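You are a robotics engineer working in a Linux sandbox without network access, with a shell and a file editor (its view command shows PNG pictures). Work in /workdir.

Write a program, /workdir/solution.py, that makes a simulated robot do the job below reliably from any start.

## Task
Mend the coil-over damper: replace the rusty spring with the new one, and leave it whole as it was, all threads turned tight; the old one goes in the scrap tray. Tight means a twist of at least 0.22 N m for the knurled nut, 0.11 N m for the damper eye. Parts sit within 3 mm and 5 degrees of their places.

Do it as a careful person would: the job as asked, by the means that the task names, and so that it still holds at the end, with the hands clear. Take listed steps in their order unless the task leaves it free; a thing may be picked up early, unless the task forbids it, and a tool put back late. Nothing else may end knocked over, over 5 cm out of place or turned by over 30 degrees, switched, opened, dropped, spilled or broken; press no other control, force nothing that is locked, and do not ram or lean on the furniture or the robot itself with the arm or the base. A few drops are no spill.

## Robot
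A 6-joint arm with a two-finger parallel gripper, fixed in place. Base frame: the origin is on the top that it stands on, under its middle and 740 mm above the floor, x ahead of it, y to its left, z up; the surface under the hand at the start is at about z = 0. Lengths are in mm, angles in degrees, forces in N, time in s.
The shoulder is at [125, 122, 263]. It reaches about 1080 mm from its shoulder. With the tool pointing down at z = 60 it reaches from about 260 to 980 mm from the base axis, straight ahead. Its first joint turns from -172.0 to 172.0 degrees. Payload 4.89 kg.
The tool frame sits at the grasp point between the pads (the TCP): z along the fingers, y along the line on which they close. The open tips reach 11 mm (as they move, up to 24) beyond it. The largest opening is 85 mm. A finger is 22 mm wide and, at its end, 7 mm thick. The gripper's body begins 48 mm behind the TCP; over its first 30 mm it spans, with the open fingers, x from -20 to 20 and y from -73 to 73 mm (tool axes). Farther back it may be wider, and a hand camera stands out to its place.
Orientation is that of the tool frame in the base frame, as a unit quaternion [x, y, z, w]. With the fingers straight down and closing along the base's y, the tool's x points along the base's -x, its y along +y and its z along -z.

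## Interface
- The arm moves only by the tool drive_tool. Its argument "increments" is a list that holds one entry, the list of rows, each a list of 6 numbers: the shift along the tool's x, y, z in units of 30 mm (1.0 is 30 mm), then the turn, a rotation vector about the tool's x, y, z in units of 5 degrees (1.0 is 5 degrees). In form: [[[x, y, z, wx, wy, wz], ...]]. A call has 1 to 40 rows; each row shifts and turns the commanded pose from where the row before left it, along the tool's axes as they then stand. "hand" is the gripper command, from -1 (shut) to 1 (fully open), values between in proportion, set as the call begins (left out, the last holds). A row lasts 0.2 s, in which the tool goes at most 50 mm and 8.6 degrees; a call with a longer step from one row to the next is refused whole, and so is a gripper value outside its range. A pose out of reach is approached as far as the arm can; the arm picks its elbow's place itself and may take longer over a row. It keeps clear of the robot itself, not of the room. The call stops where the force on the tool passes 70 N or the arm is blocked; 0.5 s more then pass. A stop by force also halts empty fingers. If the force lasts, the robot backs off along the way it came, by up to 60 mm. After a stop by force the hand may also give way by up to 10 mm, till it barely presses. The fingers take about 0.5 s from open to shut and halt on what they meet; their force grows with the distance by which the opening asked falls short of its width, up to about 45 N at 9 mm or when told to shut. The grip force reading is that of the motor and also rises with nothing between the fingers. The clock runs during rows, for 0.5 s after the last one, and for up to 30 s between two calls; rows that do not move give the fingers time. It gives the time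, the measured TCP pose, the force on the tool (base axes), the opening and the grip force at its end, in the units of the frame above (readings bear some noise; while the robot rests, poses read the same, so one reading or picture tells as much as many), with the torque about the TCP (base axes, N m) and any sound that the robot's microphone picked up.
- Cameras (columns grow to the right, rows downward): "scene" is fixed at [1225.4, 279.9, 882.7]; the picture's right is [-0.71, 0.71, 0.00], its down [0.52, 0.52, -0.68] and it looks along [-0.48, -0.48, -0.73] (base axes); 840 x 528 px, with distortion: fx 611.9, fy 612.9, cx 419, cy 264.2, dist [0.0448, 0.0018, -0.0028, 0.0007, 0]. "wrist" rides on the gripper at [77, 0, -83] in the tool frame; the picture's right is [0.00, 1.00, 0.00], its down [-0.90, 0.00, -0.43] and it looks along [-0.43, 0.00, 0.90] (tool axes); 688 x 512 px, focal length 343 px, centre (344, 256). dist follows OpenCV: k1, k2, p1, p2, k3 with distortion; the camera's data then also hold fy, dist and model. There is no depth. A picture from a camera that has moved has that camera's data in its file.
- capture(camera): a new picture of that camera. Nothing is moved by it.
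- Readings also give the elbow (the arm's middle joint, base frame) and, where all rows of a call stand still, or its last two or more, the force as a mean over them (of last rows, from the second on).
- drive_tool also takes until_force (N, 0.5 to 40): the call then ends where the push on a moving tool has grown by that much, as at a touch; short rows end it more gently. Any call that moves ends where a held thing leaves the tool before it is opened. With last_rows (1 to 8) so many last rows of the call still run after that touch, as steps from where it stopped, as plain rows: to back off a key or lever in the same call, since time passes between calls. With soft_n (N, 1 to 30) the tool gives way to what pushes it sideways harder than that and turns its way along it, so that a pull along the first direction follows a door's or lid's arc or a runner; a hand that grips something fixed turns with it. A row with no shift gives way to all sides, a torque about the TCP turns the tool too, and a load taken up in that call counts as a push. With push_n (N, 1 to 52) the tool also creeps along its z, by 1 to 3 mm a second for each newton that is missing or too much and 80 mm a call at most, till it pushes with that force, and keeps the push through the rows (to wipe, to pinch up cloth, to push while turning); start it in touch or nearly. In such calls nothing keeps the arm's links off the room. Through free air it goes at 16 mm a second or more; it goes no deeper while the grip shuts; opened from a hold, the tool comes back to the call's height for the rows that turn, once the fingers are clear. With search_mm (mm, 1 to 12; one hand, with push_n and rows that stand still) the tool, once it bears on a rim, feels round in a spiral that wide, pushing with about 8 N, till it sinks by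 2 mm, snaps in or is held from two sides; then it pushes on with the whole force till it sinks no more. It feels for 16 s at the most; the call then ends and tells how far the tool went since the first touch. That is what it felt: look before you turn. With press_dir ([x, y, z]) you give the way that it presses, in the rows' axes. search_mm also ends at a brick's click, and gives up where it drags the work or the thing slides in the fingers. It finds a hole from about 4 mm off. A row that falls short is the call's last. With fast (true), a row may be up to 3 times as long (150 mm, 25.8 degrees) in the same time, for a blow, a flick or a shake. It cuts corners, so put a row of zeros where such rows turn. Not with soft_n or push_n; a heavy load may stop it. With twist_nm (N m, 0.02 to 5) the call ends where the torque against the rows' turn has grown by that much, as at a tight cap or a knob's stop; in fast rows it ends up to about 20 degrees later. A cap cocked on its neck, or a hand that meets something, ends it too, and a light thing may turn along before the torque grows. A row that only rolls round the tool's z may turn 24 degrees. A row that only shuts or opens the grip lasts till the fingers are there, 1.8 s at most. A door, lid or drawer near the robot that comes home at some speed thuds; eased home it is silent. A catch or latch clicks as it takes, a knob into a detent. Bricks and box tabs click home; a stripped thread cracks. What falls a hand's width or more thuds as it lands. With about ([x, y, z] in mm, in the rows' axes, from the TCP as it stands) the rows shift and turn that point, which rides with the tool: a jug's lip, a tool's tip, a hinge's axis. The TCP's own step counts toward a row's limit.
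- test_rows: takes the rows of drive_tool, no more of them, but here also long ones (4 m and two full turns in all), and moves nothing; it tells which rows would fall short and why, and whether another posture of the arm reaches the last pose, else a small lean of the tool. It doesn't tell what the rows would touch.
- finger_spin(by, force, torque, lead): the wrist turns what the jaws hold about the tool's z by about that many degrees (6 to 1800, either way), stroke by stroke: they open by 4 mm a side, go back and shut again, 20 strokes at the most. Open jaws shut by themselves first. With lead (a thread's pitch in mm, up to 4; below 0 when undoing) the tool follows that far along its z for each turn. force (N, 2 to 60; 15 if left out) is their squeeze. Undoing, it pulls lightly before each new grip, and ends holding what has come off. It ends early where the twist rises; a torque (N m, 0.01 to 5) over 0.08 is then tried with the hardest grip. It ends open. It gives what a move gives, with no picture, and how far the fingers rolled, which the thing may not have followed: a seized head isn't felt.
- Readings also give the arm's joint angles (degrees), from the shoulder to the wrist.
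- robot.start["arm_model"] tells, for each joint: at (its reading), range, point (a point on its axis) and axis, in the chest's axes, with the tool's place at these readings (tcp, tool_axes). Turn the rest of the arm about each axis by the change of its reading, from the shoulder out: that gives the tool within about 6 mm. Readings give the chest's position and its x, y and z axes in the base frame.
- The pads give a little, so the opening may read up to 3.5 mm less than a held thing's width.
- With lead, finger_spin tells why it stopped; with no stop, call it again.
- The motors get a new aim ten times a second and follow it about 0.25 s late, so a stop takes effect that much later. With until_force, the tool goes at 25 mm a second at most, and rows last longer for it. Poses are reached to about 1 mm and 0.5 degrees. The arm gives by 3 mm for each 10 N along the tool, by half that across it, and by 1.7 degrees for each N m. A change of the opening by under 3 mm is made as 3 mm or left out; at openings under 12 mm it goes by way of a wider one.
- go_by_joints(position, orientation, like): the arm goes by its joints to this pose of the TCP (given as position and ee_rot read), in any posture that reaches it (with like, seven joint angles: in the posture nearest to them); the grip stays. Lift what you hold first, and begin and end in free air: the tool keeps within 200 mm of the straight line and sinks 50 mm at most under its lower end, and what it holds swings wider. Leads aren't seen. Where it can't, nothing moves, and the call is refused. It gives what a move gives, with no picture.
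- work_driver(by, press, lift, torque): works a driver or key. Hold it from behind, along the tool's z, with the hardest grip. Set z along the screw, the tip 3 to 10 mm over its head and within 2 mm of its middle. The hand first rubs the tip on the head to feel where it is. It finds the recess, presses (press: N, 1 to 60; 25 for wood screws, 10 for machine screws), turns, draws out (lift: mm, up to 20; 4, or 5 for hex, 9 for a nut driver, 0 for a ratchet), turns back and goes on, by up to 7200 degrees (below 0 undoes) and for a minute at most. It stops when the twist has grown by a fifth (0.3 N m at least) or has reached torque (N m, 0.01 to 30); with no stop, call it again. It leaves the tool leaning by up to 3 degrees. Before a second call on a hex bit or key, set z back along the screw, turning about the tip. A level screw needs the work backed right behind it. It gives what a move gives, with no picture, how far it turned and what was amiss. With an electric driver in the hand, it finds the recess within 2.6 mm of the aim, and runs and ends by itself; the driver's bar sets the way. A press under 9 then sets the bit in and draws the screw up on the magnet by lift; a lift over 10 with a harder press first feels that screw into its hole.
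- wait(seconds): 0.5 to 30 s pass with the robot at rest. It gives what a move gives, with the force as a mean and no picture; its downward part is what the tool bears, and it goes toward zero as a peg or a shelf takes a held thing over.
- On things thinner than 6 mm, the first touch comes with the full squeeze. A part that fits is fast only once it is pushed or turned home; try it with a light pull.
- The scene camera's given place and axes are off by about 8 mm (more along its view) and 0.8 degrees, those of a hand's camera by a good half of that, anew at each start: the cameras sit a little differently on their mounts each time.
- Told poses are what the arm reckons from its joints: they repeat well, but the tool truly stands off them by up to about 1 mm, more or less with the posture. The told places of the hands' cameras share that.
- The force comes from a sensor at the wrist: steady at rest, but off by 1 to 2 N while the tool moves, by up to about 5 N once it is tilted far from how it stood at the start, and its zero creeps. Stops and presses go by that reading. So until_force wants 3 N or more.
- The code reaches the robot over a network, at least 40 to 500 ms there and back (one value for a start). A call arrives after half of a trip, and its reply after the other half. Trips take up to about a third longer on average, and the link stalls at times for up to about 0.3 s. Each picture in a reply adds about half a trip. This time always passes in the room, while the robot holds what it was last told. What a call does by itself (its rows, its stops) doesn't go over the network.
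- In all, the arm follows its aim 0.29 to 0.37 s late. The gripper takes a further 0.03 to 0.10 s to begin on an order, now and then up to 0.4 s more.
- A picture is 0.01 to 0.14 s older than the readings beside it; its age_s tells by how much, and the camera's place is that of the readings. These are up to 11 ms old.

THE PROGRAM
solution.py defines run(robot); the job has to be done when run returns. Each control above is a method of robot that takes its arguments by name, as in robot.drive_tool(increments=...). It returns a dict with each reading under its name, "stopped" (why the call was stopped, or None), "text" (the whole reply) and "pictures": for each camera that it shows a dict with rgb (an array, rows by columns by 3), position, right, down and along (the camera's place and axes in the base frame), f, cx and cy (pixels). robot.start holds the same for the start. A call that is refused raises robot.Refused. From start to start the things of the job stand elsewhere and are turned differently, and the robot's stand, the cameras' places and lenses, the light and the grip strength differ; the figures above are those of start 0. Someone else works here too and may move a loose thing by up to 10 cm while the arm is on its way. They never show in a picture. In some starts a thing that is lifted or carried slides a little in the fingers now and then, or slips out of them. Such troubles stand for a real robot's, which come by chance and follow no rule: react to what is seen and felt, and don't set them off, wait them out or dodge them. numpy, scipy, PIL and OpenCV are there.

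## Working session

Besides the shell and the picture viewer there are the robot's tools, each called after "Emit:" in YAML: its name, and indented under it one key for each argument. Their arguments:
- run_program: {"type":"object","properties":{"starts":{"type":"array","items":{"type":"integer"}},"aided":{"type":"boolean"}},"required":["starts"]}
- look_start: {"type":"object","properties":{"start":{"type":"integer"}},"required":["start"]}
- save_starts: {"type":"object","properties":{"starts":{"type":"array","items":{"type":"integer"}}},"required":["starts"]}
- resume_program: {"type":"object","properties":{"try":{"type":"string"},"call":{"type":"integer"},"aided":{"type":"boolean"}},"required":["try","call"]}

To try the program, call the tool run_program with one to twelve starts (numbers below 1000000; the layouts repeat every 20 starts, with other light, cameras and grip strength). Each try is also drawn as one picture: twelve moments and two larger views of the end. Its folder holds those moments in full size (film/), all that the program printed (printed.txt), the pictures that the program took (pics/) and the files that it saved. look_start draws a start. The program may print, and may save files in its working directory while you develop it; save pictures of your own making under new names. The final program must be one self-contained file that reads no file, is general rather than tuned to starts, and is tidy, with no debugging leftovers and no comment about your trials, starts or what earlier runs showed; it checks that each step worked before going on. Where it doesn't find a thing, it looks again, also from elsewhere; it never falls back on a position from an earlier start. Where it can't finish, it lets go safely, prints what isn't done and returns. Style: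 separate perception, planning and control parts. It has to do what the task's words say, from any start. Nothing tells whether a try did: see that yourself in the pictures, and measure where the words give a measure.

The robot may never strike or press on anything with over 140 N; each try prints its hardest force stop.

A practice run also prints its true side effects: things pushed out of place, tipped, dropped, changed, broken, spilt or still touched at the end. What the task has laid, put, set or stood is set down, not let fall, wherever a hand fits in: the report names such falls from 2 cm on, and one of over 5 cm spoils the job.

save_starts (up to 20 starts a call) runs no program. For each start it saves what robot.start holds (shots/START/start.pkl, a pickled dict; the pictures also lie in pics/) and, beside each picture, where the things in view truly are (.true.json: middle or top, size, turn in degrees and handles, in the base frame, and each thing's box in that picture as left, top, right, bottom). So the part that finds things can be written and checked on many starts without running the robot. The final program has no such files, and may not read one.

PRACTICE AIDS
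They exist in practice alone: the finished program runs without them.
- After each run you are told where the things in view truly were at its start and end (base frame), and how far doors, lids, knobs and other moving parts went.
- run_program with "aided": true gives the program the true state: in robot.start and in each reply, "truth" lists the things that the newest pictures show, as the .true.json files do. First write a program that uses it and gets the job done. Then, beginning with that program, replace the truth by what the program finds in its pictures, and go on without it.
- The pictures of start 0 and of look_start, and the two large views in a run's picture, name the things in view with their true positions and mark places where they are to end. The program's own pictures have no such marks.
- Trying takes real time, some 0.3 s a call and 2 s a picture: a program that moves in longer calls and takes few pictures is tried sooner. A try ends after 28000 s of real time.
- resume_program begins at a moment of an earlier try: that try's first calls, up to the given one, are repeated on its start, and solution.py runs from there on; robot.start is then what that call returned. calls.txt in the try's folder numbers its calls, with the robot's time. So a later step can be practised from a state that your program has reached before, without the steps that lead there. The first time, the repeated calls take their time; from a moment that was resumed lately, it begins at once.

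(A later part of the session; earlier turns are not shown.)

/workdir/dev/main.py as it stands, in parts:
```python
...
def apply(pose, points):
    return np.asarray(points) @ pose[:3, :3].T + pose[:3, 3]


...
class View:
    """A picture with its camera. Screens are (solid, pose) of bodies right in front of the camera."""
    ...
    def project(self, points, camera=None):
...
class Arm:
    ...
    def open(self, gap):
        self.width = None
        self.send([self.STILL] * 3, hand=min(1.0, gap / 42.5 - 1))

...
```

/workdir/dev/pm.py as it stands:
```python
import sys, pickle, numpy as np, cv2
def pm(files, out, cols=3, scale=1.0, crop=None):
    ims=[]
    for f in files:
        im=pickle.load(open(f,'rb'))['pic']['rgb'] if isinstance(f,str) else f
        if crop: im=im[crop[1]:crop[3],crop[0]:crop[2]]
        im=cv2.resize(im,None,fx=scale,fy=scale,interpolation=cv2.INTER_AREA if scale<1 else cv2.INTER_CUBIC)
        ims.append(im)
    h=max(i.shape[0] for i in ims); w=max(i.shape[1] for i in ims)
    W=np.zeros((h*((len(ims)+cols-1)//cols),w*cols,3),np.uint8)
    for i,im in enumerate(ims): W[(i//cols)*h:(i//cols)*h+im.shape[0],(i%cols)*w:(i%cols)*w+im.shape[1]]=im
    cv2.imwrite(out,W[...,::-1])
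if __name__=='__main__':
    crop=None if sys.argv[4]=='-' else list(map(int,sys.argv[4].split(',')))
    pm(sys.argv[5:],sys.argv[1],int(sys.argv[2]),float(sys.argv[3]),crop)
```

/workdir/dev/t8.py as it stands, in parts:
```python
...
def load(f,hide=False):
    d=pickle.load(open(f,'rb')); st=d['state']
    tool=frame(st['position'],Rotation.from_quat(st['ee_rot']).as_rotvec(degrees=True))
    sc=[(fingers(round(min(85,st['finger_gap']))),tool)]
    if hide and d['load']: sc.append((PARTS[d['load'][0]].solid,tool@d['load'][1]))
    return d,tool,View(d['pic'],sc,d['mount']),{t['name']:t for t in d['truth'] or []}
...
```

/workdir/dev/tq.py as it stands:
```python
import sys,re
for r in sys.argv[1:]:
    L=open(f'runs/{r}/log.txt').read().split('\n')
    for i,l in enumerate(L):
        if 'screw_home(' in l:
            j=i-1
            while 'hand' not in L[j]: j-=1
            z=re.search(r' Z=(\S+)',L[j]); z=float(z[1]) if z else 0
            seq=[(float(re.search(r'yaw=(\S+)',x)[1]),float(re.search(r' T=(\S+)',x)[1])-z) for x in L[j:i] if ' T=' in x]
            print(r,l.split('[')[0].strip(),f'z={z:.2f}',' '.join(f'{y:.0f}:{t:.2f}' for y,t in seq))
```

```bash
cd /workdir; awk '/== fit \(knurled/{f=1} f' runs/017_start46/log.txt | cut -c1-230 | head -50; python dev/tq.py $(ls runs | grep '^017_') | cut -c1-210; grep -B22 -A12 '!! start_thread' runs/017_start65/log.txt | cut -c1-190
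```

```text
== fit (knurled nut) at call 231
  transfer(knurled nut) -> Plan(tool=<[599.5, -254.3, 24.9] yaw -30 lean [-0.0, -0.0]> gap=59) [0.0s]
  transfer(knurled nut) -> Plan(tool=<[599.5, -254.3, 24.9] yaw -30 lean [-0.0, -0.0]> gap=59) [0.0s]
      #232 t=439.7 rows=3 {'hand': 0.388235294117647} p=[810.1, -154.7, 214.9] yaw=-29.5 lean=[-0.2, 0.3] F=[-0.57, -0.15, -0.46] T=-0.01 Z=0.000 gap=59.2 
      #233 t=443.9 rows=16 {} p=[599.5, -254.9, 45.8] yaw=-30.0 lean=[-0.3, -0.1] F=[-0.4, 0.3, 0.2] T=0.0 Z=0.000 gap=59.2 
      #234 picture v044
  settle() -> (<[599.5, -254.4, 0.0] head -31.1 tilt 0.0>, 1.00) [0.0s]
  recheck(knurled nut) -> 0.17 [0.1s]
  transfer(knurled nut) -> Plan(tool=<[599.5, -254.4, 24.9] yaw -30 lean [-0.0, -0.0]> gap=59) [0.0s]
      #235 t=445.5 rows=2 {} p=[599.6, -254.8, 45.9] yaw=-30.0 lean=[0.2, -0.2] F=[0.1, 0.3, -0.1] T=0.0 Z=0.000 gap=59.2 
      #236 t=447.9 rows=8 {'until_force': 4} p=[599.9, -253.8, 24.2] yaw=-30.0 lean=[0.2, -0.2] F=[-0.9, 0.3, 0.3] T=0.01 Z=0.000 gap=59.2 
      #237 picture v045
  settle() -> (<[599.4, -254.3, 0.0] head -31.0 tilt 0.0>, 0.98) [0.0s]
  recheck(knurled nut) -> 0.17 [0.1s]
      #238 t=450.3 rows=4 {'hand': -1.0} p=[599.5, -254.5, 24.1] yaw=-30.0 lean=[0.2, -0.2] F=[-0.16, 0.43, 0.49] T=0.01 Z=0.000 gap=33.1 
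      #239 t=451.9 rows=4 {} p=[599.7, -254.4, 49.3] yaw=-30.0 lean=[0.1, -0.1] F=[-0.7, 0.4, -0.8] T=-0.01 Z=0.000 gap=33.1 
      #240 picture v046
  measure_hold(knurled nut) -> <[0.3, -0.1, 24.4] yaw 90 lean [-0.0, 0.0]> [0.0s]
  check_hold(knurled nut) -> None [0.0s]
  take(knurled nut) -> None [0.4s]
  choose(knurled nut) -> <[809.9, -155.0, 171.0] head -119.8 tilt 0.0> [0.0s]
      #241 t=453.9 rows=16 {} p=[647.4, -231.3, 118.2] yaw=-30.0 lean=[0.1, -0.3] F=[-0.6, 0.7, -0.6] T=-0.01 Z=0.000 gap=0.0 ['stopped in row 5: the held thing left the tool; the commanded pose is now the measured one']
  !! fit: the part slipped out of the fingers
== recover () at call 241
      #243 t=460.2 rows=3 {'hand': -0.7176470588235294} p=[647.7, -231.3, 118.1] yaw=-30.0 lean=[0.2, -0.2] F=[-0.46, 0.56, -0.44] T=-0.01 Z=0.000 gap=12.1 
      #244 t=461.9 rows=4 {} p=[647.3, -231.0, 218.1] yaw=-30.0 lean=[0.2, -0.2] F=[-0.2, 0.7, -0.4] T=0.0 Z=0.000 gap=12.1 
      #245 t=463.9 rows=3 {'hand': 1.0} p=[647.3, -231.0, 217.9] yaw=-30.0 lean=[0.2, -0.2] F=[-0.27, 0.57, -0.4] T=-0.01 Z=0.000 gap=84.8 
  recover() -> None [0.0s]
== fit (knurled nut) at call 245
      #246 t=466.0 rows=6 {} p=[647.0, -230.8, 330.3] yaw=-30.5 lean=[0.3, -0.3] F=[-0.1, 0.3, -0.7] T=-0.02 Z=0.000 gap=84.8 
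      #247 picture v047
  settle() -> (<[1069.8, -154.7, -0.0] head -0.2 tilt 0.0>, 0.66) [0.0s]
  find_tray() -> <[1069.8, -154.7, -0.0] head -0.2 tilt 0.0> [0.0s]
  track_tray() -> True [0.0s]
  settle() -> (<[914.1, -284.1, 0.0] head 9.8 tilt 0.0>, 0.58) [0.0s]
== inspect (knurled nut, [972.4, -86.3, 16.5]) at call 247
      #248 t=472.4 rows=24 {} p=[939.8, -53.3, 116.4] yaw=123.8 lean=[17.6, -17.5] F=[-3.2, 1.7, 2.2] T=0.05 Z=0.000 gap=84.8 
      #249 picture v048
      #250 t=478.1 rows=22 {} p=[925.5, -82.1, 116.0] yaw=-16.0 lean=[24.8, -2.0] F=[-1.7, 1.4, 1.1] T=-0.09 Z=0.000 gap=84.8 
      #251 picture v049
  settle() -> (<[960.0, -100.6, -0.0] head 0.4 tilt 0.0>, 0.25) [0.0s]
  settle() -> (<[955.7, -102.0, 16.5] head -96.6 tilt 90.0>, 0.33) [0.0s]
  find_body() -> (<[955.7, -102.0, 16.5] head -96.6 tilt 90.0>, 0.33) [0.5s]
  settle() -> (<[956.1, -101.6, 17.6] head -92.6 tilt 94.2>, 0.42) [0.0s]
  inspect(knurled nut) -> False [0.8s]
== inspect (knurled nut, [1072.4, -116.3, 20.5]) at call 251
      #252 t=484.4 rows=22 {} p=[1012.3, -157.3, 174.7] yaw=123.1 lean=[20.6, 14.1] F=[0.0, -0.6, 0.3] T=0.01 Z=0.000 gap=84.8 
      #253 picture v050
      #254 t=493.4 rows=39 {} p=[1025.8, -111.0, 120.2] yaw=-157.2 lean=[24.9, -2.7] F=[-1.9, 1.3, 2.6] T=-0.07 Z=0.000 gap=84.8 
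      #255 picture v051
017_start50 screw_home(knurled nut) -> -18.95 z=-0.01 141:-0.01 141:0.00 -20:0.03 -74:-0.16 -74:0.14 -76:0.11 -77:0.22 -78:0.15 -79:0.17 -80:0.12 -82:0.11 -83:0.05 -84:0.07 -86:-0.02 -87:0.00 -88:0.12 -89:0.19 
017_start50 screw_home(damper eye) -> 3.65 z=-0.01 -4:0.00 -4:0.00 -131:0.01 -170:-0.11 -171:0.09 -172:0.11 -174:0.05 -174:0.13 -176:0.15 -177:0.15 -178:0.15 -179:0.16 -180:0.17 -182:0.19
017_start51 screw_home(knurled nut) -> 4.05 z=0.01 140:0.00 140:0.00 -20:0.02 -70:-0.17 -70:0.38
017_start51 screw_home(damper eye) -> 3.62 z=0.01 -4:0.01 -4:0.02 -131:0.05 -174:-0.15 -174:0.12 -176:0.12 -177:0.13 -178:0.13 -179:0.17 -180:0.16 -182:0.18
017_start52 screw_home(knurled nut) -> 4.23 z=0.02 138:-0.02 138:-0.03 -22:0.03 -72:-0.15 -72:0.41
017_start52 screw_home(damper eye) -> 6.76 z=0.01 -6:-0.02 -6:-0.02 -131:0.03 -170:-0.09 -171:0.14 -172:0.12 -174:0.14 -174:0.14 -176:0.18 -177:0.07 -178:0.19
017_start53 screw_home(knurled nut) -> -12.23 z=0.00 140:-0.00 140:-0.00 -21:0.02 -72:-0.05 -73:0.01 -74:0.10 -76:0.05 -77:-0.05 -78:-0.00 -79:0.11 -80:0.14 -82:0.20 -83:0.21 -84:0.27 -85:0.28 -86:0.32 -87:0.39
017_start53 screw_home(damper eye) -> 4.95 z=-0.00 -4:0.02 -4:0.02 -130:0.02 -169:-0.12 -170:0.09 -171:0.10 -172:0.12 -174:0.13 -174:0.13 -176:0.14 -177:0.16 -178:0.16 -179:0.18
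017_start60 screw_home(knurled nut) -> -20.26 z=0.01 141:-0.01 141:-0.01 -20:0.02 -74:-0.04 -75:0.06 -76:0.13 -77:0.19 -78:0.11 -79:0.17 -81:0.14 -82:0.06 -83:-0.01 -84:0.11 -85:0.15 -86:0.18 -88:0.24 -89:0.28 
017_start60 screw_home(damper eye) -> 7.53 z=0.02 -4:0.00 -4:0.00 -130:0.05 -170:-0.12 -171:0.11 -172:0.14 -173:0.13 -174:0.14 -176:0.14 -177:0.18
017_start61 screw_home(knurled nut) -> -17.70 z=0.02 140:-0.01 140:0.00 -21:0.03 -73:-0.03 -74:0.14 -75:0.07 -76:0.16 -77:0.18 -78:0.15 -79:0.13 -81:0.14 -82:0.05 -83:0.00 -84:0.10 -85:0.12 -87:0.22 -88:0.28 -8
017_start61 screw_home(damper eye) -> 2.39 z=0.01 -4:-0.00 -4:-0.01 -129:-0.00 -168:-0.10 -168:0.08 -170:0.09 -171:0.11 -172:0.12 -173:0.13 -174:0.14 -176:0.14 -177:0.15 -178:0.18 -179:0.18 -180:0.18 -182:0.20
017_start62 screw_home(knurled nut) -> 0.50 z=0.00 140:0.02 140:0.02 -21:0.02 -72:-0.36 -72:0.17 -73:0.28 -74:0.43
017_start62 screw_home(damper eye) -> 4.79 z=0.01 -4:-0.02 -4:-0.03 -131:0.02 -169:-0.12 -170:0.10 -171:0.10 -172:0.13 -173:0.12 -174:0.14 -176:0.15 -177:0.15 -178:0.16 -179:0.17 -180:0.19
017_start63 screw_home(knurled nut) -> 1.59 z=0.00 137:-0.00 137:0.01 -24:0.02 -76:-0.15 -76:0.46
017_start63 screw_home(damper eye) -> 6.13 z=0.00 -7:-0.01 -7:-0.03 -131:0.01 -167:-0.08 -168:0.07 -169:0.09 -170:0.11 -171:0.12 -172:0.12 -173:0.12 -175:0.14 -176:0.16 -177:0.15 -178:0.15 -179:0.19
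017_start64 screw_home(knurled nut) -> -1.06 z=0.01 139:0.02 139:0.03 -22:0.02 -75:-0.37 -75:0.24 -76:0.34 -77:0.50
017_start64 screw_home(damper eye) -> 5.18 z=0.02 -5:-0.00 -5:-0.00 -128:0.03 -170:-0.13 -170:0.12 -172:0.12 -173:0.14 -174:0.16 -175:0.13 -176:0.17 -177:0.19
017_start65 screw_home(knurled nut) -> 0.33 z=0.01 140:0.00 140:0.02 -22:0.02 -74:-0.25 -74:0.36 -74:0.38
017_start65 screw_home(damper eye) -> 5.06 z=0.00 -4:0.02 -4:0.02 -130:0.02 -168:-0.11 -169:0.10 -170:0.11 -171:0.13 -173:0.13 -174:0.15 -175:0.15 -176:0.16 -177:0.17 -179:0.17 -180:0.19
017_start66 screw_home(knurled nut) -> -4.35 z=-0.01 140:-0.01 140:0.00 -20:0.03 -76:-0.37 -76:0.20 -77:0.33 -78:0.39
017_start66 screw_home(damper eye) -> 4.88 z=-0.02 -4:0.02 -4:0.02 -130:0.03 -173:-0.14 -174:0.13 -175:0.13 -176:0.16 -177:0.17 -178:0.18 -180:0.19
  choose(knurled nut) -> <[809.9, -154.8, 171.0] head -120.7 tilt 0.0> [0.0s]
      #242 t=491.3 rows=17 {} p=[810.0, -155.4, 242.6] yaw=-30.7 lean=[0.1, 0.1] F=[-0.5, -0.2, -0.8] T=-0.01 Z=-0.007 gap=33.6 
      #243 t=497.1 rows=24 {} p=[809.9, -155.2, 242.1] yaw=140.1 lean=[-0.3, 0.2] F=[0.0, -0.8, -0.1] T=-0.01 Z=-0.007 gap=33.6 
      #244 picture v047
  measure_hold(knurled nut) -> <[0.4, 0.0, 25.4] yaw 90 lean [-1.0, -0.0]> [0.0s]
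  check_hold(knurled nut) -> None [0.0s]
      #245 t=499.5 rows=5 {} p=[810.3, -155.5, 217.0] yaw=140.1 lean=[-0.8, 0.4] F=[-0.5, -0.5, -0.5] T=-0.01 Z=-0.007 gap=33.6 
      #246 picture v048
  measure_hold(knurled nut) -> <[-0.0, 0.1, 25.3] yaw 90 lean [-1.0, -0.0]> [0.0s]
  check_hold(knurled nut) -> None [0.0s]
      #247 t=501.3 rows=2 {} p=[810.2, -155.5, 217.1] yaw=140.1 lean=[-0.8, 0.4] F=[-0.2, -0.4, -0.4] T=-0.01 Z=-0.007 gap=33.6 
  carry(knurled nut) -> None [0.2s]
      #248 t=503.4 rows=6 {'until_force': 4} p=[810.0, -155.5, 202.1] yaw=140.1 lean=[-0.8, 0.4] F=[-0.1, -0.4, 0.1] T=0.0 Z=-0.007 gap=33.6 
      #249 t=506.6 rows=11 {'until_force': 3} p=[809.9, -155.2, 189.6] yaw=140.1 lean=[-0.8, 0.4] F=[0.1, -0.9, -0.4] T=-0.02 Z=-0.007 gap=33.6 
  lower(knurled nut) -> False [0.0s] foot 164.3
      #250 t=512.2 rows=5 {'push_n': 8, 'search_mm': 3, 'press_dir': [0.016, -0.001, 1.0]} p=[808.6, -155.2, 186.5] yaw=139.5 lean=[0.3, 0.5] F=[-0.72, -0.04, 7.0] T=-0.01 Z=-0.007 gap=33.1 
      #251 t=513.9 rows=4 {} p=[808.7, -155.2, 186.5] yaw=139.5 lean=[0.2, 0.5] F=[-0.42, 0.15, 0.53] T=-0.01 Z=-0.007 gap=33.1 
      #252 t=522.9 rows=40 {'twist_nm': 0.38} p=[809.5, -155.6, 187.0] yaw=-176.0 lean=[-0.4, 0.8] F=[-0.8, 0.2, 0.0] T=0.0 Z=-0.007 gap=33.1 
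      #253 t=524.0 rows=1 {'twist_nm': 0.38} p=[809.5, -155.5, 186.7] yaw=-184.0 lean=[-0.2, 0.8] F=[-0.9, -0.3, -1.1] T=-0.01 Z=-0.007 gap=33.1 
      #254 t=525.7 rows=4 {} p=[809.5, -155.5, 186.7] yaw=-184.0 lean=[-0.2, 0.8] F=[-0.71, -0.39, -0.82] T=-0.01 Z=-0.007 gap=33.1 
      #255 t=527.4 rows=4 {} p=[809.5, -155.5, 186.5] yaw=-184.0 lean=[-0.2, 0.8] F=[-1.13, -0.47, 1.41] T=-0.02 Z=-0.007 gap=33.1 
      #256 t=529.2 rows=4 {} p=[809.6, -155.7, 188.6] yaw=-184.0 lean=[-0.2, 0.8] F=[-0.46, -0.71, -0.46] T=-0.01 Z=-0.007 gap=33.1 
  !! start_thread: the thread of the knurled nut did not take
  !! fit: the thread of the knurled nut did not take
== recover () at call 256
      #257 t=530.9 rows=4 {} p=[809.6, -155.5, 190.7] yaw=-184.0 lean=[-0.2, 0.8] F=[0.07, -0.48, -0.87] T=-0.01 Z=-0.007 gap=33.1 
      #258 t=532.6 rows=4 {} p=[809.6, -155.6, 222.8] yaw=-184.0 lean=[-0.2, 0.8] F=[0.0, -0.1, -1.1] T=-0.03 Z=-0.007 gap=33.1 
  choose(knurled nut) -> <[759.9, -24.8, 0.3] head -109.0 tilt 1.0> [0.0s]
      #259 t=537.1 rows=26 {} p=[775.6, -65.6, 155.6] yaw=-70.4 lean=[-0.0, -0.3] F=[0.0, -0.3, -0.6] T=0.0 Z=-0.007 gap=0.0 ['heard: thud', 'stopped in row 18: the held thing left the tool;
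  !! put_aside: the part slipped out of the fingers
  !! recover: the part slipped out of the fingers
== recover () at call 259
      #261 t=543.6 rows=3 {'hand': -0.7176470588235294} p=[775.6, -65.6, 155.5] yaw=-70.5 lean=[-0.1, -0.2] F=[0.18, -0.38, -0.59] T=0.0 Z=-0.007 gap=12.0 
      #262 t=545.4 rows=4 {} p=[775.2, -65.6, 256.1] yaw=-70.5 lean=[-0.1, -0.2] F=[-0.2, -1.2, -0.5] T=-0.01 Z=-0.007 gap=12.0 
      #263 t=547.3 rows=3 {'hand': 1.0} p=[775.3, -65.5, 256.1] yaw=-70.5 lean=[-0.1, -0.2] F=[-0.15, -1.08, -0.64] T=-0.01 Z=-0.007 gap=85.2 
```

View /workdir/runs/017_start46/film.png

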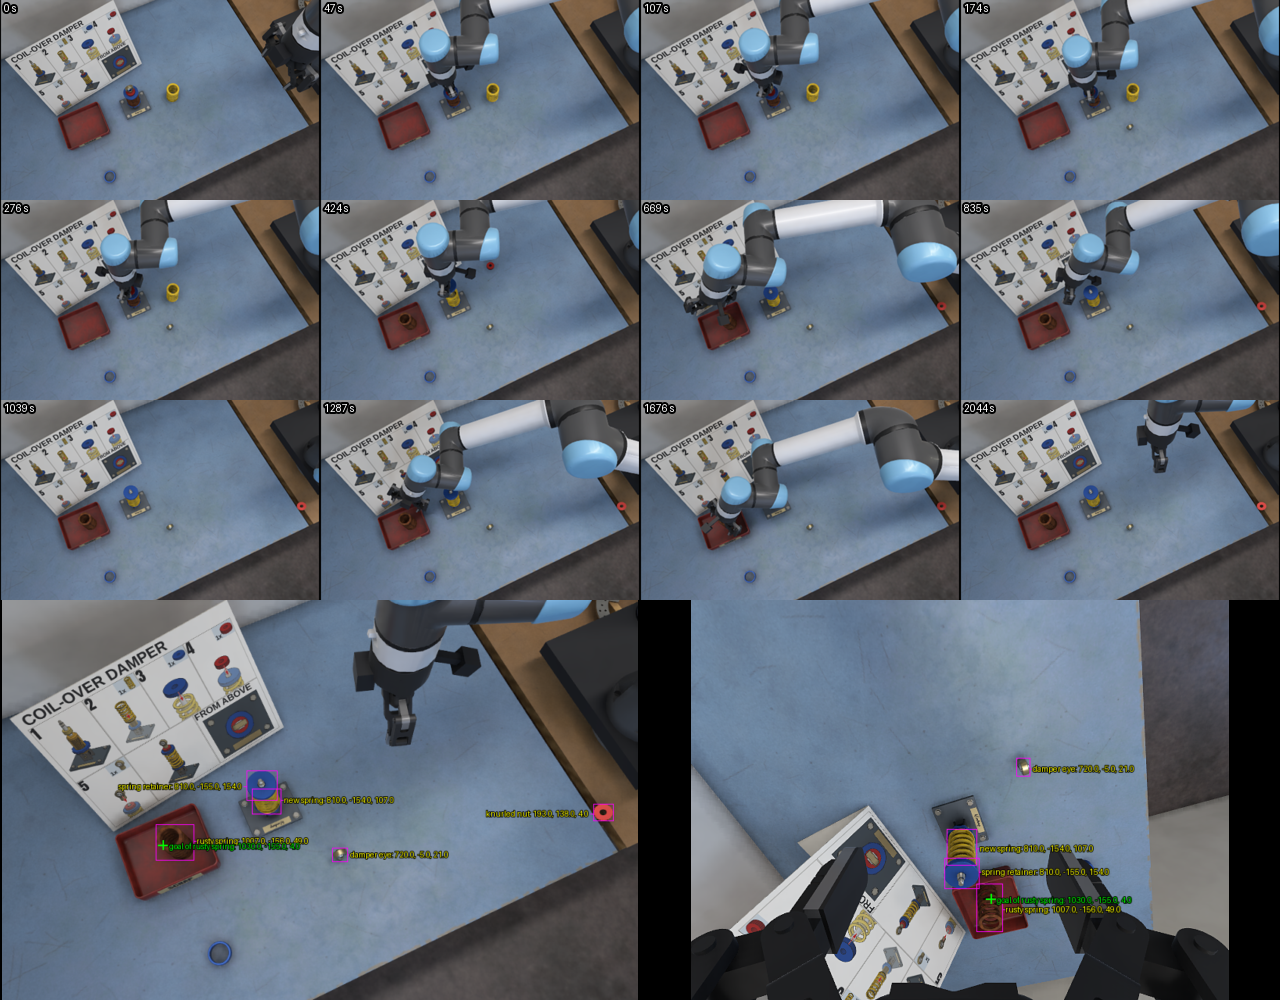

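```bash
cd /workdir && grep -n "knurled nut\|!!" runs/017_start65/log.txt | cut -c1-170 | head -70; echo; grep -H "knurled nut.*TRUE" runs/0*/log.txt | grep -v "tilt None" | sed -E 's/^(runs\/[^/]*)\/.*TRUE(.*)err.*/\1 \2/' | awk '{print $1, $NF}' | sort | uniq -c | awk '$3>20' | head -30; grep -l "thread of the knurled nut did not take" runs/*/printed.txt
```

```text
124:== remove (knurled nut) at call 88
125:  transfer(knurled nut) -> Plan(tool=<[809.9, -154.8, 186.9] yaw -16 lean [0.0, -0.0]> gap=59) [0.1s]
126:  transfer(knurled nut) -> Plan(tool=<[809.9, -154.8, 186.9] yaw -16 lean [0.0, -0.0]> gap=59) [0.0s]
129:  transfer(knurled nut) -> Plan(tool=<[809.9, -154.8, 186.9] yaw -16 lean [0.0, -0.0]> gap=59) [0.0s]
132:== unscrew (knurled nut) at call 92
181:  unscrew(knurled nut) -> <[0.0, 0.0, 24.9] yaw 0 lean [-0.0, 0.0]> [0.1s]
184:  measure_hold(knurled nut) -> <[0.0, -0.0, 24.9] yaw 0 lean [-0.0, 0.0]> [0.0s]
185:  check_hold(knurled nut) -> None [0.0s]
186:  take(knurled nut) -> None [0.3s]
187:  choose(knurled nut) -> <[779.9, -4.8, 0.0] head 0.0 tilt 0.0> [0.0s]
189:  !! carry: the part slipped out of the fingers
190:  !! remove: the part slipped out of the fingers
196:== remove (knurled nut) at call 147
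203:== inspect (knurled nut, [795.3, -24.8, 5.0]) at call 149
212:  inspect(knurled nut) -> True [0.5s]
213:  remove(knurled nut) -> None [1.3s]
381:== fit (knurled nut) at call 232
382:  transfer(knurled nut) -> Plan(tool=<[796.7, -25.7, 24.9] yaw -15 lean [-0.0, -0.0]> gap=59) [0.2s]
383:  transfer(knurled nut) -> Plan(tool=<[796.7, -25.7, 24.9] yaw -15 lean [-0.0, -0.0]> gap=59) [0.2s]
388:  recheck(knurled nut) -> 0.29 [0.0s]
389:  transfer(knurled nut) -> Plan(tool=<[796.9, -25.5, 24.9] yaw -15 lean [-0.0, -0.0]> gap=59) [0.2s]
394:  recheck(knurled nut) -> 0.16 [0.1s]
398:  measure_hold(knurled nut) -> <[0.3, 0.1, 25.3] yaw 90 lean [-0.0, -0.0]> [0.0s]
399:  check_hold(knurled nut) -> None [0.0s]
400:  take(knurled nut) -> None [0.6s]
401:  choose(knurled nut) -> <[809.9, -154.8, 171.0] head -120.7 tilt 0.0> [0.0s]
405:  measure_hold(knurled nut) -> <[0.4, 0.0, 25.4] yaw 90 lean [-1.0, -0.0]> [0.0s]
406:  check_hold(knurled nut) -> None [0.0s]
409:  measure_hold(knurled nut) -> <[-0.0, 0.1, 25.3] yaw 90 lean [-1.0, -0.0]> [0.0s]
410:  check_hold(knurled nut) -> None [0.0s]
412:  carry(knurled nut) -> None [0.2s]
415:  lower(knurled nut) -> False [0.0s] foot 164.3
423:  !! start_thread: the thread of the knurled nut did not take
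424:  !! fit: the thread of the knurled nut did not take
428:  choose(knurled nut) -> <[759.9, -24.8, 0.3] head -109.0 tilt 1.0> [0.0s]
430:  !! put_aside: the part slipped out of the fingers
431:  !! recover: the part slipped out of the fingers
437:== fit (knurled nut) at call 263
444:== inspect (knurled nut, [770.6, -70.6, 5.0]) at call 265
453:  inspect(knurled nut) -> True [0.5s]
454:  transfer(knurled nut) -> Plan(tool=<[771.9, -70.8, 24.9] yaw -78 lean [-0.0, -0.0]> gap=59) [0.4s]
455:  transfer(knurled nut) -> Plan(tool=<[771.9, -70.8, 24.9] yaw -78 lean [-0.0, -0.0]> gap=59) [0.4s]
460:  recheck(knurled nut) -> 0.29 [0.0s]
461:  transfer(knurled nut) -> Plan(tool=<[772.0, -70.5, 24.9] yaw -78 lean [-0.0, -0.0]> gap=59) [0.4s]
466:  recheck(knurled nut) -> 0.15 [0.0s]
470:  measure_hold(knurled nut) -> <[-0.5, 0.1, 25.1] yaw 90 lean [-0.0, -0.0]> [0.0s]
471:  check_hold(knurled nut) -> None [0.0s]
472:  take(knurled nut) -> None [1.0s]
473:  choose(knurled nut) -> <[809.9, -154.8, 171.0] head -120.7 tilt 0.0> [0.0s]
477:  measure_hold(knurled nut) -> <[-0.8, 0.1, 25.4] yaw 90 lean [-0.0, -0.0]> [0.0s]
478:  check_hold(knurled nut) -> None [0.0s]
481:  measure_hold(knurled nut) -> <[-0.4, -0.0, 25.0] yaw 90 lean [-0.0, -0.0]> [0.0s]
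482:  check_hold(knurled nut) -> None [0.0s]
484:  carry(knurled nut) -> None [0.2s]
487:  lower(knurled nut) -> True [0.0s] foot 171.6
497:  start_thread(knurled nut) -> 323.80 [0.0s]
542:  screw_home(knurled nut) -> 0.33 [0.1s]
547:  fit(knurled nut) -> None [3.2s]

      2 runs/012_start17 180
      2 runs/013_start5 160
runs/017_start65/printed.txt
```

```bash
cd /workdir && grep -n "knurled nut\|!!" runs/012_start17/log.txt | cut -c1-200 | tail -42; echo ----; grep -n "knurled nut\|!!" runs/013_start5/log.txt | cut -c1-200 | grep -v "measure_hold\|transfer" | tail -30; sed -n '384,394p;456,466p' runs/017_start65/log.txt | grep picture
```

```text
696:  !! rearrange: the knurled nut cannot be gripped where it is
697:  !! fit: the knurled nut cannot be gripped where it is
703:== fit (knurled nut) at call 361
704:  transfer(knurled nut) -> None [0.0s]
705:== rearrange (knurled nut) at call 361
706:  transfer(knurled nut) -> None [0.2s]
707:  transfer(knurled nut) -> None [0.4s]
708:== draw_out (knurled nut) at call 361
709:  drag(knurled nut) -> None [0.7s]
710:  !! draw_out: the knurled nut cannot be gripped where it is
711:  !! rearrange: the knurled nut cannot be gripped where it is
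712:  !! fit: the knurled nut cannot be gripped where it is
718:== fit (knurled nut) at call 364
719:  transfer(knurled nut) -> None [0.0s]
720:== rearrange (knurled nut) at call 364
721:  transfer(knurled nut) -> None [0.2s]
722:  transfer(knurled nut) -> None [0.3s]
723:== draw_out (knurled nut) at call 364
724:  drag(knurled nut) -> None [0.7s]
725:  !! draw_out: the knurled nut cannot be gripped where it is
726:  !! rearrange: the knurled nut cannot be gripped where it is
727:  !! fit: the knurled nut cannot be gripped where it is
733:== fit (knurled nut) at call 367
734:  transfer(knurled nut) -> None [0.0s]
735:== rearrange (knurled nut) at call 367
736:  transfer(knurled nut) -> None [0.2s]
737:  transfer(knurled nut) -> None [0.4s]
738:== draw_out (knurled nut) at call 367
739:  drag(knurled nut) -> None [0.7s]
740:  !! draw_out: the knurled nut cannot be gripped where it is
741:  !! rearrange: the knurled nut cannot be gripped where it is
742:  !! fit: the knurled nut cannot be gripped where it is
748:== fit (knurled nut) at call 370
749:  transfer(knurled nut) -> None [0.0s]
750:== rearrange (knurled nut) at call 370
751:  transfer(knurled nut) -> None [0.2s]
752:  transfer(knurled nut) -> None [0.4s]
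753:== draw_out (knurled nut) at call 370
754:  drag(knurled nut) -> None [0.6s]
755:  !! draw_out: the knurled nut cannot be gripped where it is
756:  !! rearrange: the knurled nut cannot be gripped where it is
757:  !! fit: the knurled nut cannot be gripped where it is
----
216:  inspect(knurled nut) -> False [0.7s]
219:== inspect (knurled nut, [965.7, -98.1, 9.0]) at call 161
227:  inspect(knurled nut) -> False [0.8s]
230:== inspect (knurled nut, [785.7, -103.1, 5.0]) at call 167
239:  inspect(knurled nut) -> True [0.5s] TRUE [786.0, -102.0, 10.0] yaw 82.0 tilt 160 err [-1.3, 0.4, 0.5]
240:  remove(knurled nut) -> None [6.0s] TRUE [786.0, -102.0, 10.0] yaw 82.0 tilt 160 err [-1.3, 0.4, 0.5]
263:  !! carry: the part slipped out of the fingers
264:  !! remove: the part slipped out of the fingers
310:  !! scrap: the part slipped out of the fingers
335:  !! draw_out: the rusty spring cannot be gripped where it is
336:  !! rearrange: the rusty spring cannot be gripped where it is
337:  !! scrap: the rusty spring cannot be gripped where it is
362:  !! draw_out: the rusty spring cannot be gripped where it is
363:  !! rearrange: the rusty spring cannot be gripped where it is
364:  !! scrap: the rusty spring cannot be gripped where it is
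389:  !! draw_out: the rusty spring cannot be gripped where it is
390:  !! rearrange: the rusty spring cannot be gripped where it is
391:  !! scrap: the rusty spring cannot be gripped where it is
416:  !! draw_out: the rusty spring cannot be gripped where it is
417:  !! rearrange: the rusty spring cannot be gripped where it is
418:  !! scrap: the rusty spring cannot be gripped where it is
443:  !! draw_out: the rusty spring cannot be gripped where it is
444:  !! rearrange: the rusty spring cannot be gripped where it is
445:  !! scrap: the rusty spring cannot be gripped where it is
470:  !! draw_out: the rusty spring cannot be gripped where it is
471:  !! rearrange: the rusty spring cannot be gripped where it is
472:  !! scrap: the rusty spring cannot be gripped where it is
497:  !! draw_out: the rusty spring cannot be gripped where it is
498:  !! rearrange: the rusty spring cannot be gripped where it is
499:  !! scrap: the rusty spring cannot be gripped where it is
      #235 picture v044
      #238 picture v045
      #272 picture v052
      #275 picture v053
```

```bash
cd /workdir && grep -n "tilt 180" -B8 runs/012_start17/log.txt | grep -i "picture\|tilt 180" | cut -c1-160; python - <<'E'
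import pickle,sys,numpy as np,cv2,glob
sys.path.insert(0,'dev')
from pm import pm
import main as M
def crop(f):
    d=pickle.load(open(f,'rb')); v=M.View(d['pic'],mount=d['mount'])
    p=d['things'].get('knurled nut')
    c=v.project(M.apply(p,[(0,0,5)]))[0].astype(int)
    im=np.pad(d['pic']['rgb'],((70,70),(70,70),(0,0)))
    return im[c[1]+10:c[1]+130,c[0]+10:c[0]+130]
fs=['runs/017_start65/v044.pkl','runs/017_start65/v045.pkl','runs/017_start65/v052.pkl','runs/017_start65/v053.pkl','runs/017_start46/v044.pkl','runs/017_start46/v045.pkl']
pm([crop(f) for f in fs],'/tmp/a.png',3,3.5)
E
```

```text
259-      #181 picture v030
261-      #183 picture v031
265:  inspect(knurled nut) -> True [0.6s] TRUE [585.0, -924.0, 5.0] yaw -157.0 tilt 180 err [18.2, 180.8, 11.5]
266:  remove(knurled nut) -> None [10.3s] TRUE [585.0, -924.0, 5.0] yaw -157.0 tilt 180 err [18.2, 180.8, 11.5]
```

View /tmp/a.png

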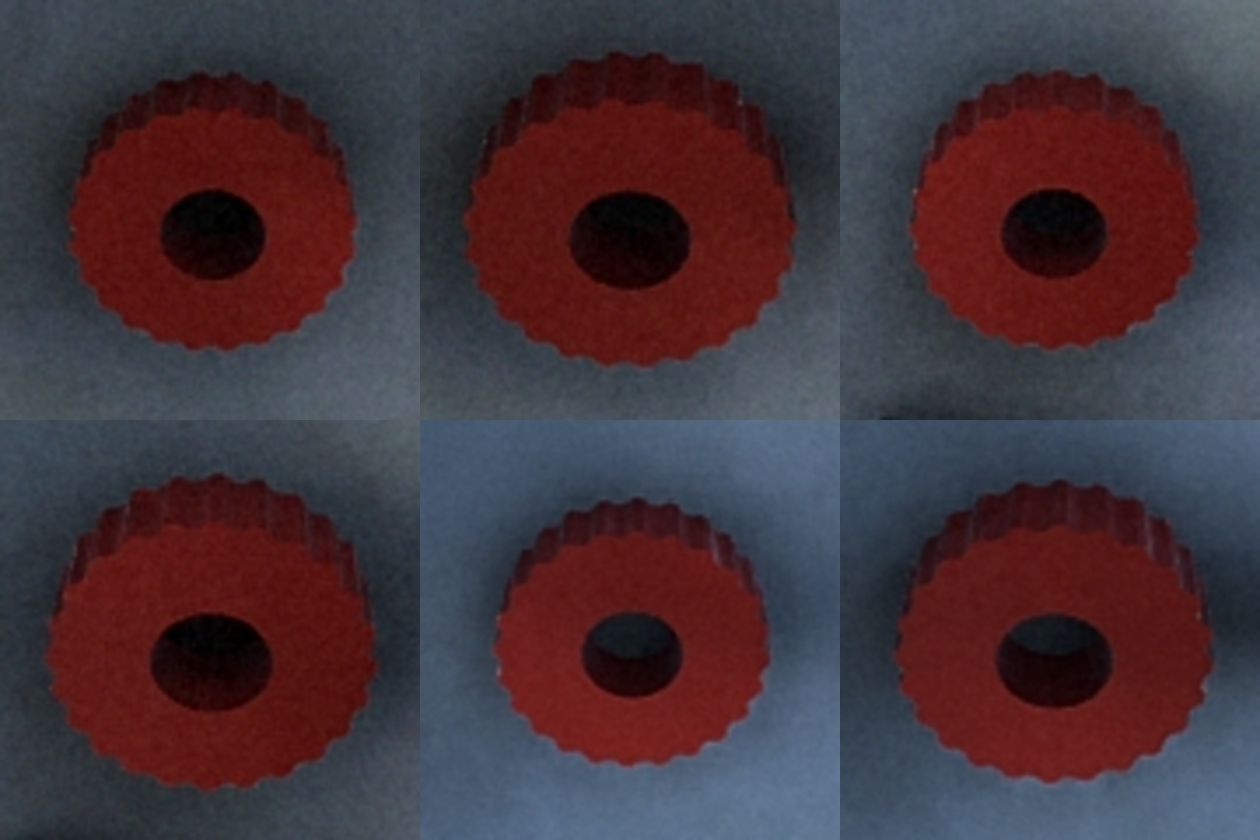

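```bash
cd /workdir && cat dev/t8.py | head -30; cat dev/drops.py; grep -n "track_tray() -> True" -B2 runs/01[4-7]*/log.txt | grep -v picture | cut -c1-150 | head -40; ls runs/017_start46/pics | head; ls runs/017_start46/film
```

```text
import sys,pickle,glob,time
sys.path.insert(0,'dev')
from main import *
PARTS={p.name:p for p in (EYE,NUT,RETAINER,OLD_SPRING,NEW_SPRING)}
def load(f,hide=False):
    d=pickle.load(open(f,'rb')); st=d['state']
    tool=frame(st['position'],Rotation.from_quat(st['ee_rot']).as_rotvec(degrees=True))
    sc=[(fingers(round(min(85,st['finger_gap']))),tool)]
    if hide and d['load']: sc.append((PARTS[d['load'][0]].solid,tool@d['load'][1]))
    return d,tool,View(d['pic'],sc,d['mount']),{t['name']:t for t in d['truth'] or []}
if __name__=='__main__':
  for r in sys.argv[1:]:
    for f in sorted(glob.glob(f'runs/{r}/v*.pkl')):
        d,tool,v,T=load(f)
        if not d['load']: continue
        part=PARTS[d['load'][0]]; t=time.time(); h=measure_hold(v,part,tool,d['load'][1])
        tr=T.get(part.name)
        out=f"{f[5:]} {part.name} err {np.round(apply(tool@h,part.solid.middle)-tr['centre'],1)} tilt {tilt(tool@h):.1f}/{tr.get('tilt')} {time.time()-t:.2f}"
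        if part is OLD_SPRING and 'scrap tray' in T:
            d['load']=(part.name,h); v=View(d['pic'],v.screens+[(part.solid,tool@h)],d['mount'])
            p=find_tray([v],d['things']['tray'][:3,3],140,[])
            out+=f" z {tool[2,3]:.0f} tray {None if p is None else np.round(p[:2,3]-T['scrap tray'].get('top',T['scrap tray'].get('centre'))[:2])}"
        print(out)


# ---- deliberate drops, to exercise the recoveries (development only)
_carry = Mechanic.carry; _done = {}; _rng = []
def _carry2(s, goal, lift):
    if not _rng: _rng.append(np.random.default_rng(int(abs(np.sum(s.robot.start['pictures']['wrist']['rgb'][::50, ::50].astype(int))))))
    rng = _rng[0]; part = s.load[0]; key = part.name, _STEP[0]
    if key not in _done:
        _done[key] = rng.random() < PDROP
        if _done[key]:
            path = s.planner.route(s.arm.aim, rise(lift + SAG) @ goal @ inv(s.load[1]), s.arm.gap, s.load)
            s.arm.fly(path[:max(1, int(len(path) * rng.random()))])
            s.arm.send([[0, 0, 0, 0, rng.choice([-1, 1]) * rng.random() * 1.5, 0]] * 2)
            _log(f'  ** DROP {part.name} foot {s.foot():.0f} at {np.round(s.arm.aim[:3, 3])}'); print('DROP', part.name, round(s.foot()))
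            s.arm.open(s.arm.gap + 8)
            raise Setback('the part slipped out of the fingers')
    return _carry(s, goal, lift)
Mechanic.carry = _carry2
_STEP = ['']; _persist = Mechanic.persist
def _persist2(s, step, *a): _STEP[0] = 'fit' if step.__func__ in (Mechanic.fit, Mechanic.fit_in_line) else 'off'; return _persist(s, step, *a)
Mechanic.persist = _persist2
PDROP = 0.35
runs/016_start46/log.txt-317-  settle() -> (<[1041.2, -141.9, -0.0] head 2.0 tilt 0.0>, 0.98) [0.0s]
runs/016_start46/log.txt-318-  find_tray() -> <[1041.2, -141.9, -0.0] head 2.0 tilt 0.0> [0.1s]
runs/016_start46/log.txt:319:  track_tray() -> True [0.1s]
--
runs/016_start46/log.txt-368-  settle() -> (<[1027.6, -127.0, -0.0] head 92.4 tilt 0.0>, 0.90) [0.0s]
runs/016_start46/log.txt-369-  find_tray() -> <[1027.6, -127.0, -0.0] head 92.4 tilt 0.0> [0.1s]
runs/016_start46/log.txt:370:  track_tray() -> True [0.1s]
--
runs/016_start46/log.txt-374-  settle() -> (<[1041.2, -142.2, -0.0] head 1.9 tilt 0.0>, 0.99) [0.0s]
runs/016_start46/log.txt-375-  find_tray() -> <[1041.2, -142.2, -0.0] head 1.9 tilt 0.0> [0.1s]
runs/016_start46/log.txt:376:  track_tray() -> True [0.1s]
--
runs/016_start46/log.txt-565-  settle() -> (<[1027.8, -127.0, -0.0] head 92.4 tilt 0.0>, 0.90) [0.0s]
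runs/016_start46/log.txt-566-  find_tray() -> <[1027.8, -127.0, -0.0] head 92.4 tilt 0.0> [0.1s]
runs/016_start46/log.txt:567:  track_tray() -> True [0.1s]
--
runs/016_start46/log.txt-571-  settle() -> (<[1041.4, -142.0, -0.0] head 1.7 tilt 0.0>, 0.99) [0.0s]
runs/016_start46/log.txt-572-  find_tray() -> <[1041.4, -142.0, -0.0] head 1.7 tilt 0.0> [0.1s]
runs/016_start46/log.txt:573:  track_tray() -> True [0.1s]
--
runs/016_start46/log.txt-752-  settle() -> (<[1027.5, -127.3, -0.0] head 92.3 tilt 0.0>, 0.90) [0.0s]
runs/016_start46/log.txt-753-  find_tray() -> <[1027.5, -127.3, -0.0] head 92.3 tilt 0.0> [0.1s]
runs/016_start46/log.txt:754:  track_tray() -> True [0.1s]
--
runs/016_start46/log.txt-758-  settle() -> (<[1041.1, -142.1, -0.0] head 1.8 tilt 0.0>, 0.97) [0.0s]
runs/016_start46/log.txt-759-  find_tray() -> <[1041.1, -142.1, -0.0] head 1.8 tilt 0.0> [0.1s]
runs/016_start46/log.txt:760:  track_tray() -> True [0.1s]
--
runs/016_start46/log.txt-937-  settle() -> (<[1027.7, -127.0, -0.0] head 92.4 tilt 0.0>, 0.90) [0.0s]
runs/016_start46/log.txt-938-  find_tray() -> <[1027.7, -127.0, -0.0] head 92.4 tilt 0.0> [0.1s]
runs/016_start46/log.txt:939:  track_tray() -> True [0.1s]
--
runs/016_start46/log.txt-943-  settle() -> (<[1041.2, -142.1, -0.0] head 1.8 tilt 0.0>, 0.97) [0.0s]
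runs/016_start46/log.txt-944-  find_tray() -> <[1041.2, -142.1, -0.0] head 1.8 tilt 0.0> [0.1s]
runs/016_start46/log.txt:945:  track_tray() -> True [0.1s]
--
runs/016_start46/log.txt-1110-  settle() -> (<[1027.6, -127.2, -0.0] head 92.3 tilt 0.0>, 0.90) [0.0s]
runs/016_start46/log.txt-1111-  find_tray() -> <[1027.6, -127.2, -0.0] head 92.3 tilt 0.0> [0.1s]
runs/016_start46/log.txt:1112:  track_tray() -> True [0.1s]
--
000_scene.json
000_scene.png
000_wrist.json
000_wrist.png
001_scene.json
001_scene.png
003_wrist.json
003_wrist.png
006_wrist.json
006_wrist.png
00_0s.png
01_47s.png
02_107s.png
03_174s.png
04_276s.png
05_424s.png
06_669s.png
07_835s.png
08_1039s.png
09_1287s.png
10_1676s.png
11_2044s.png
```

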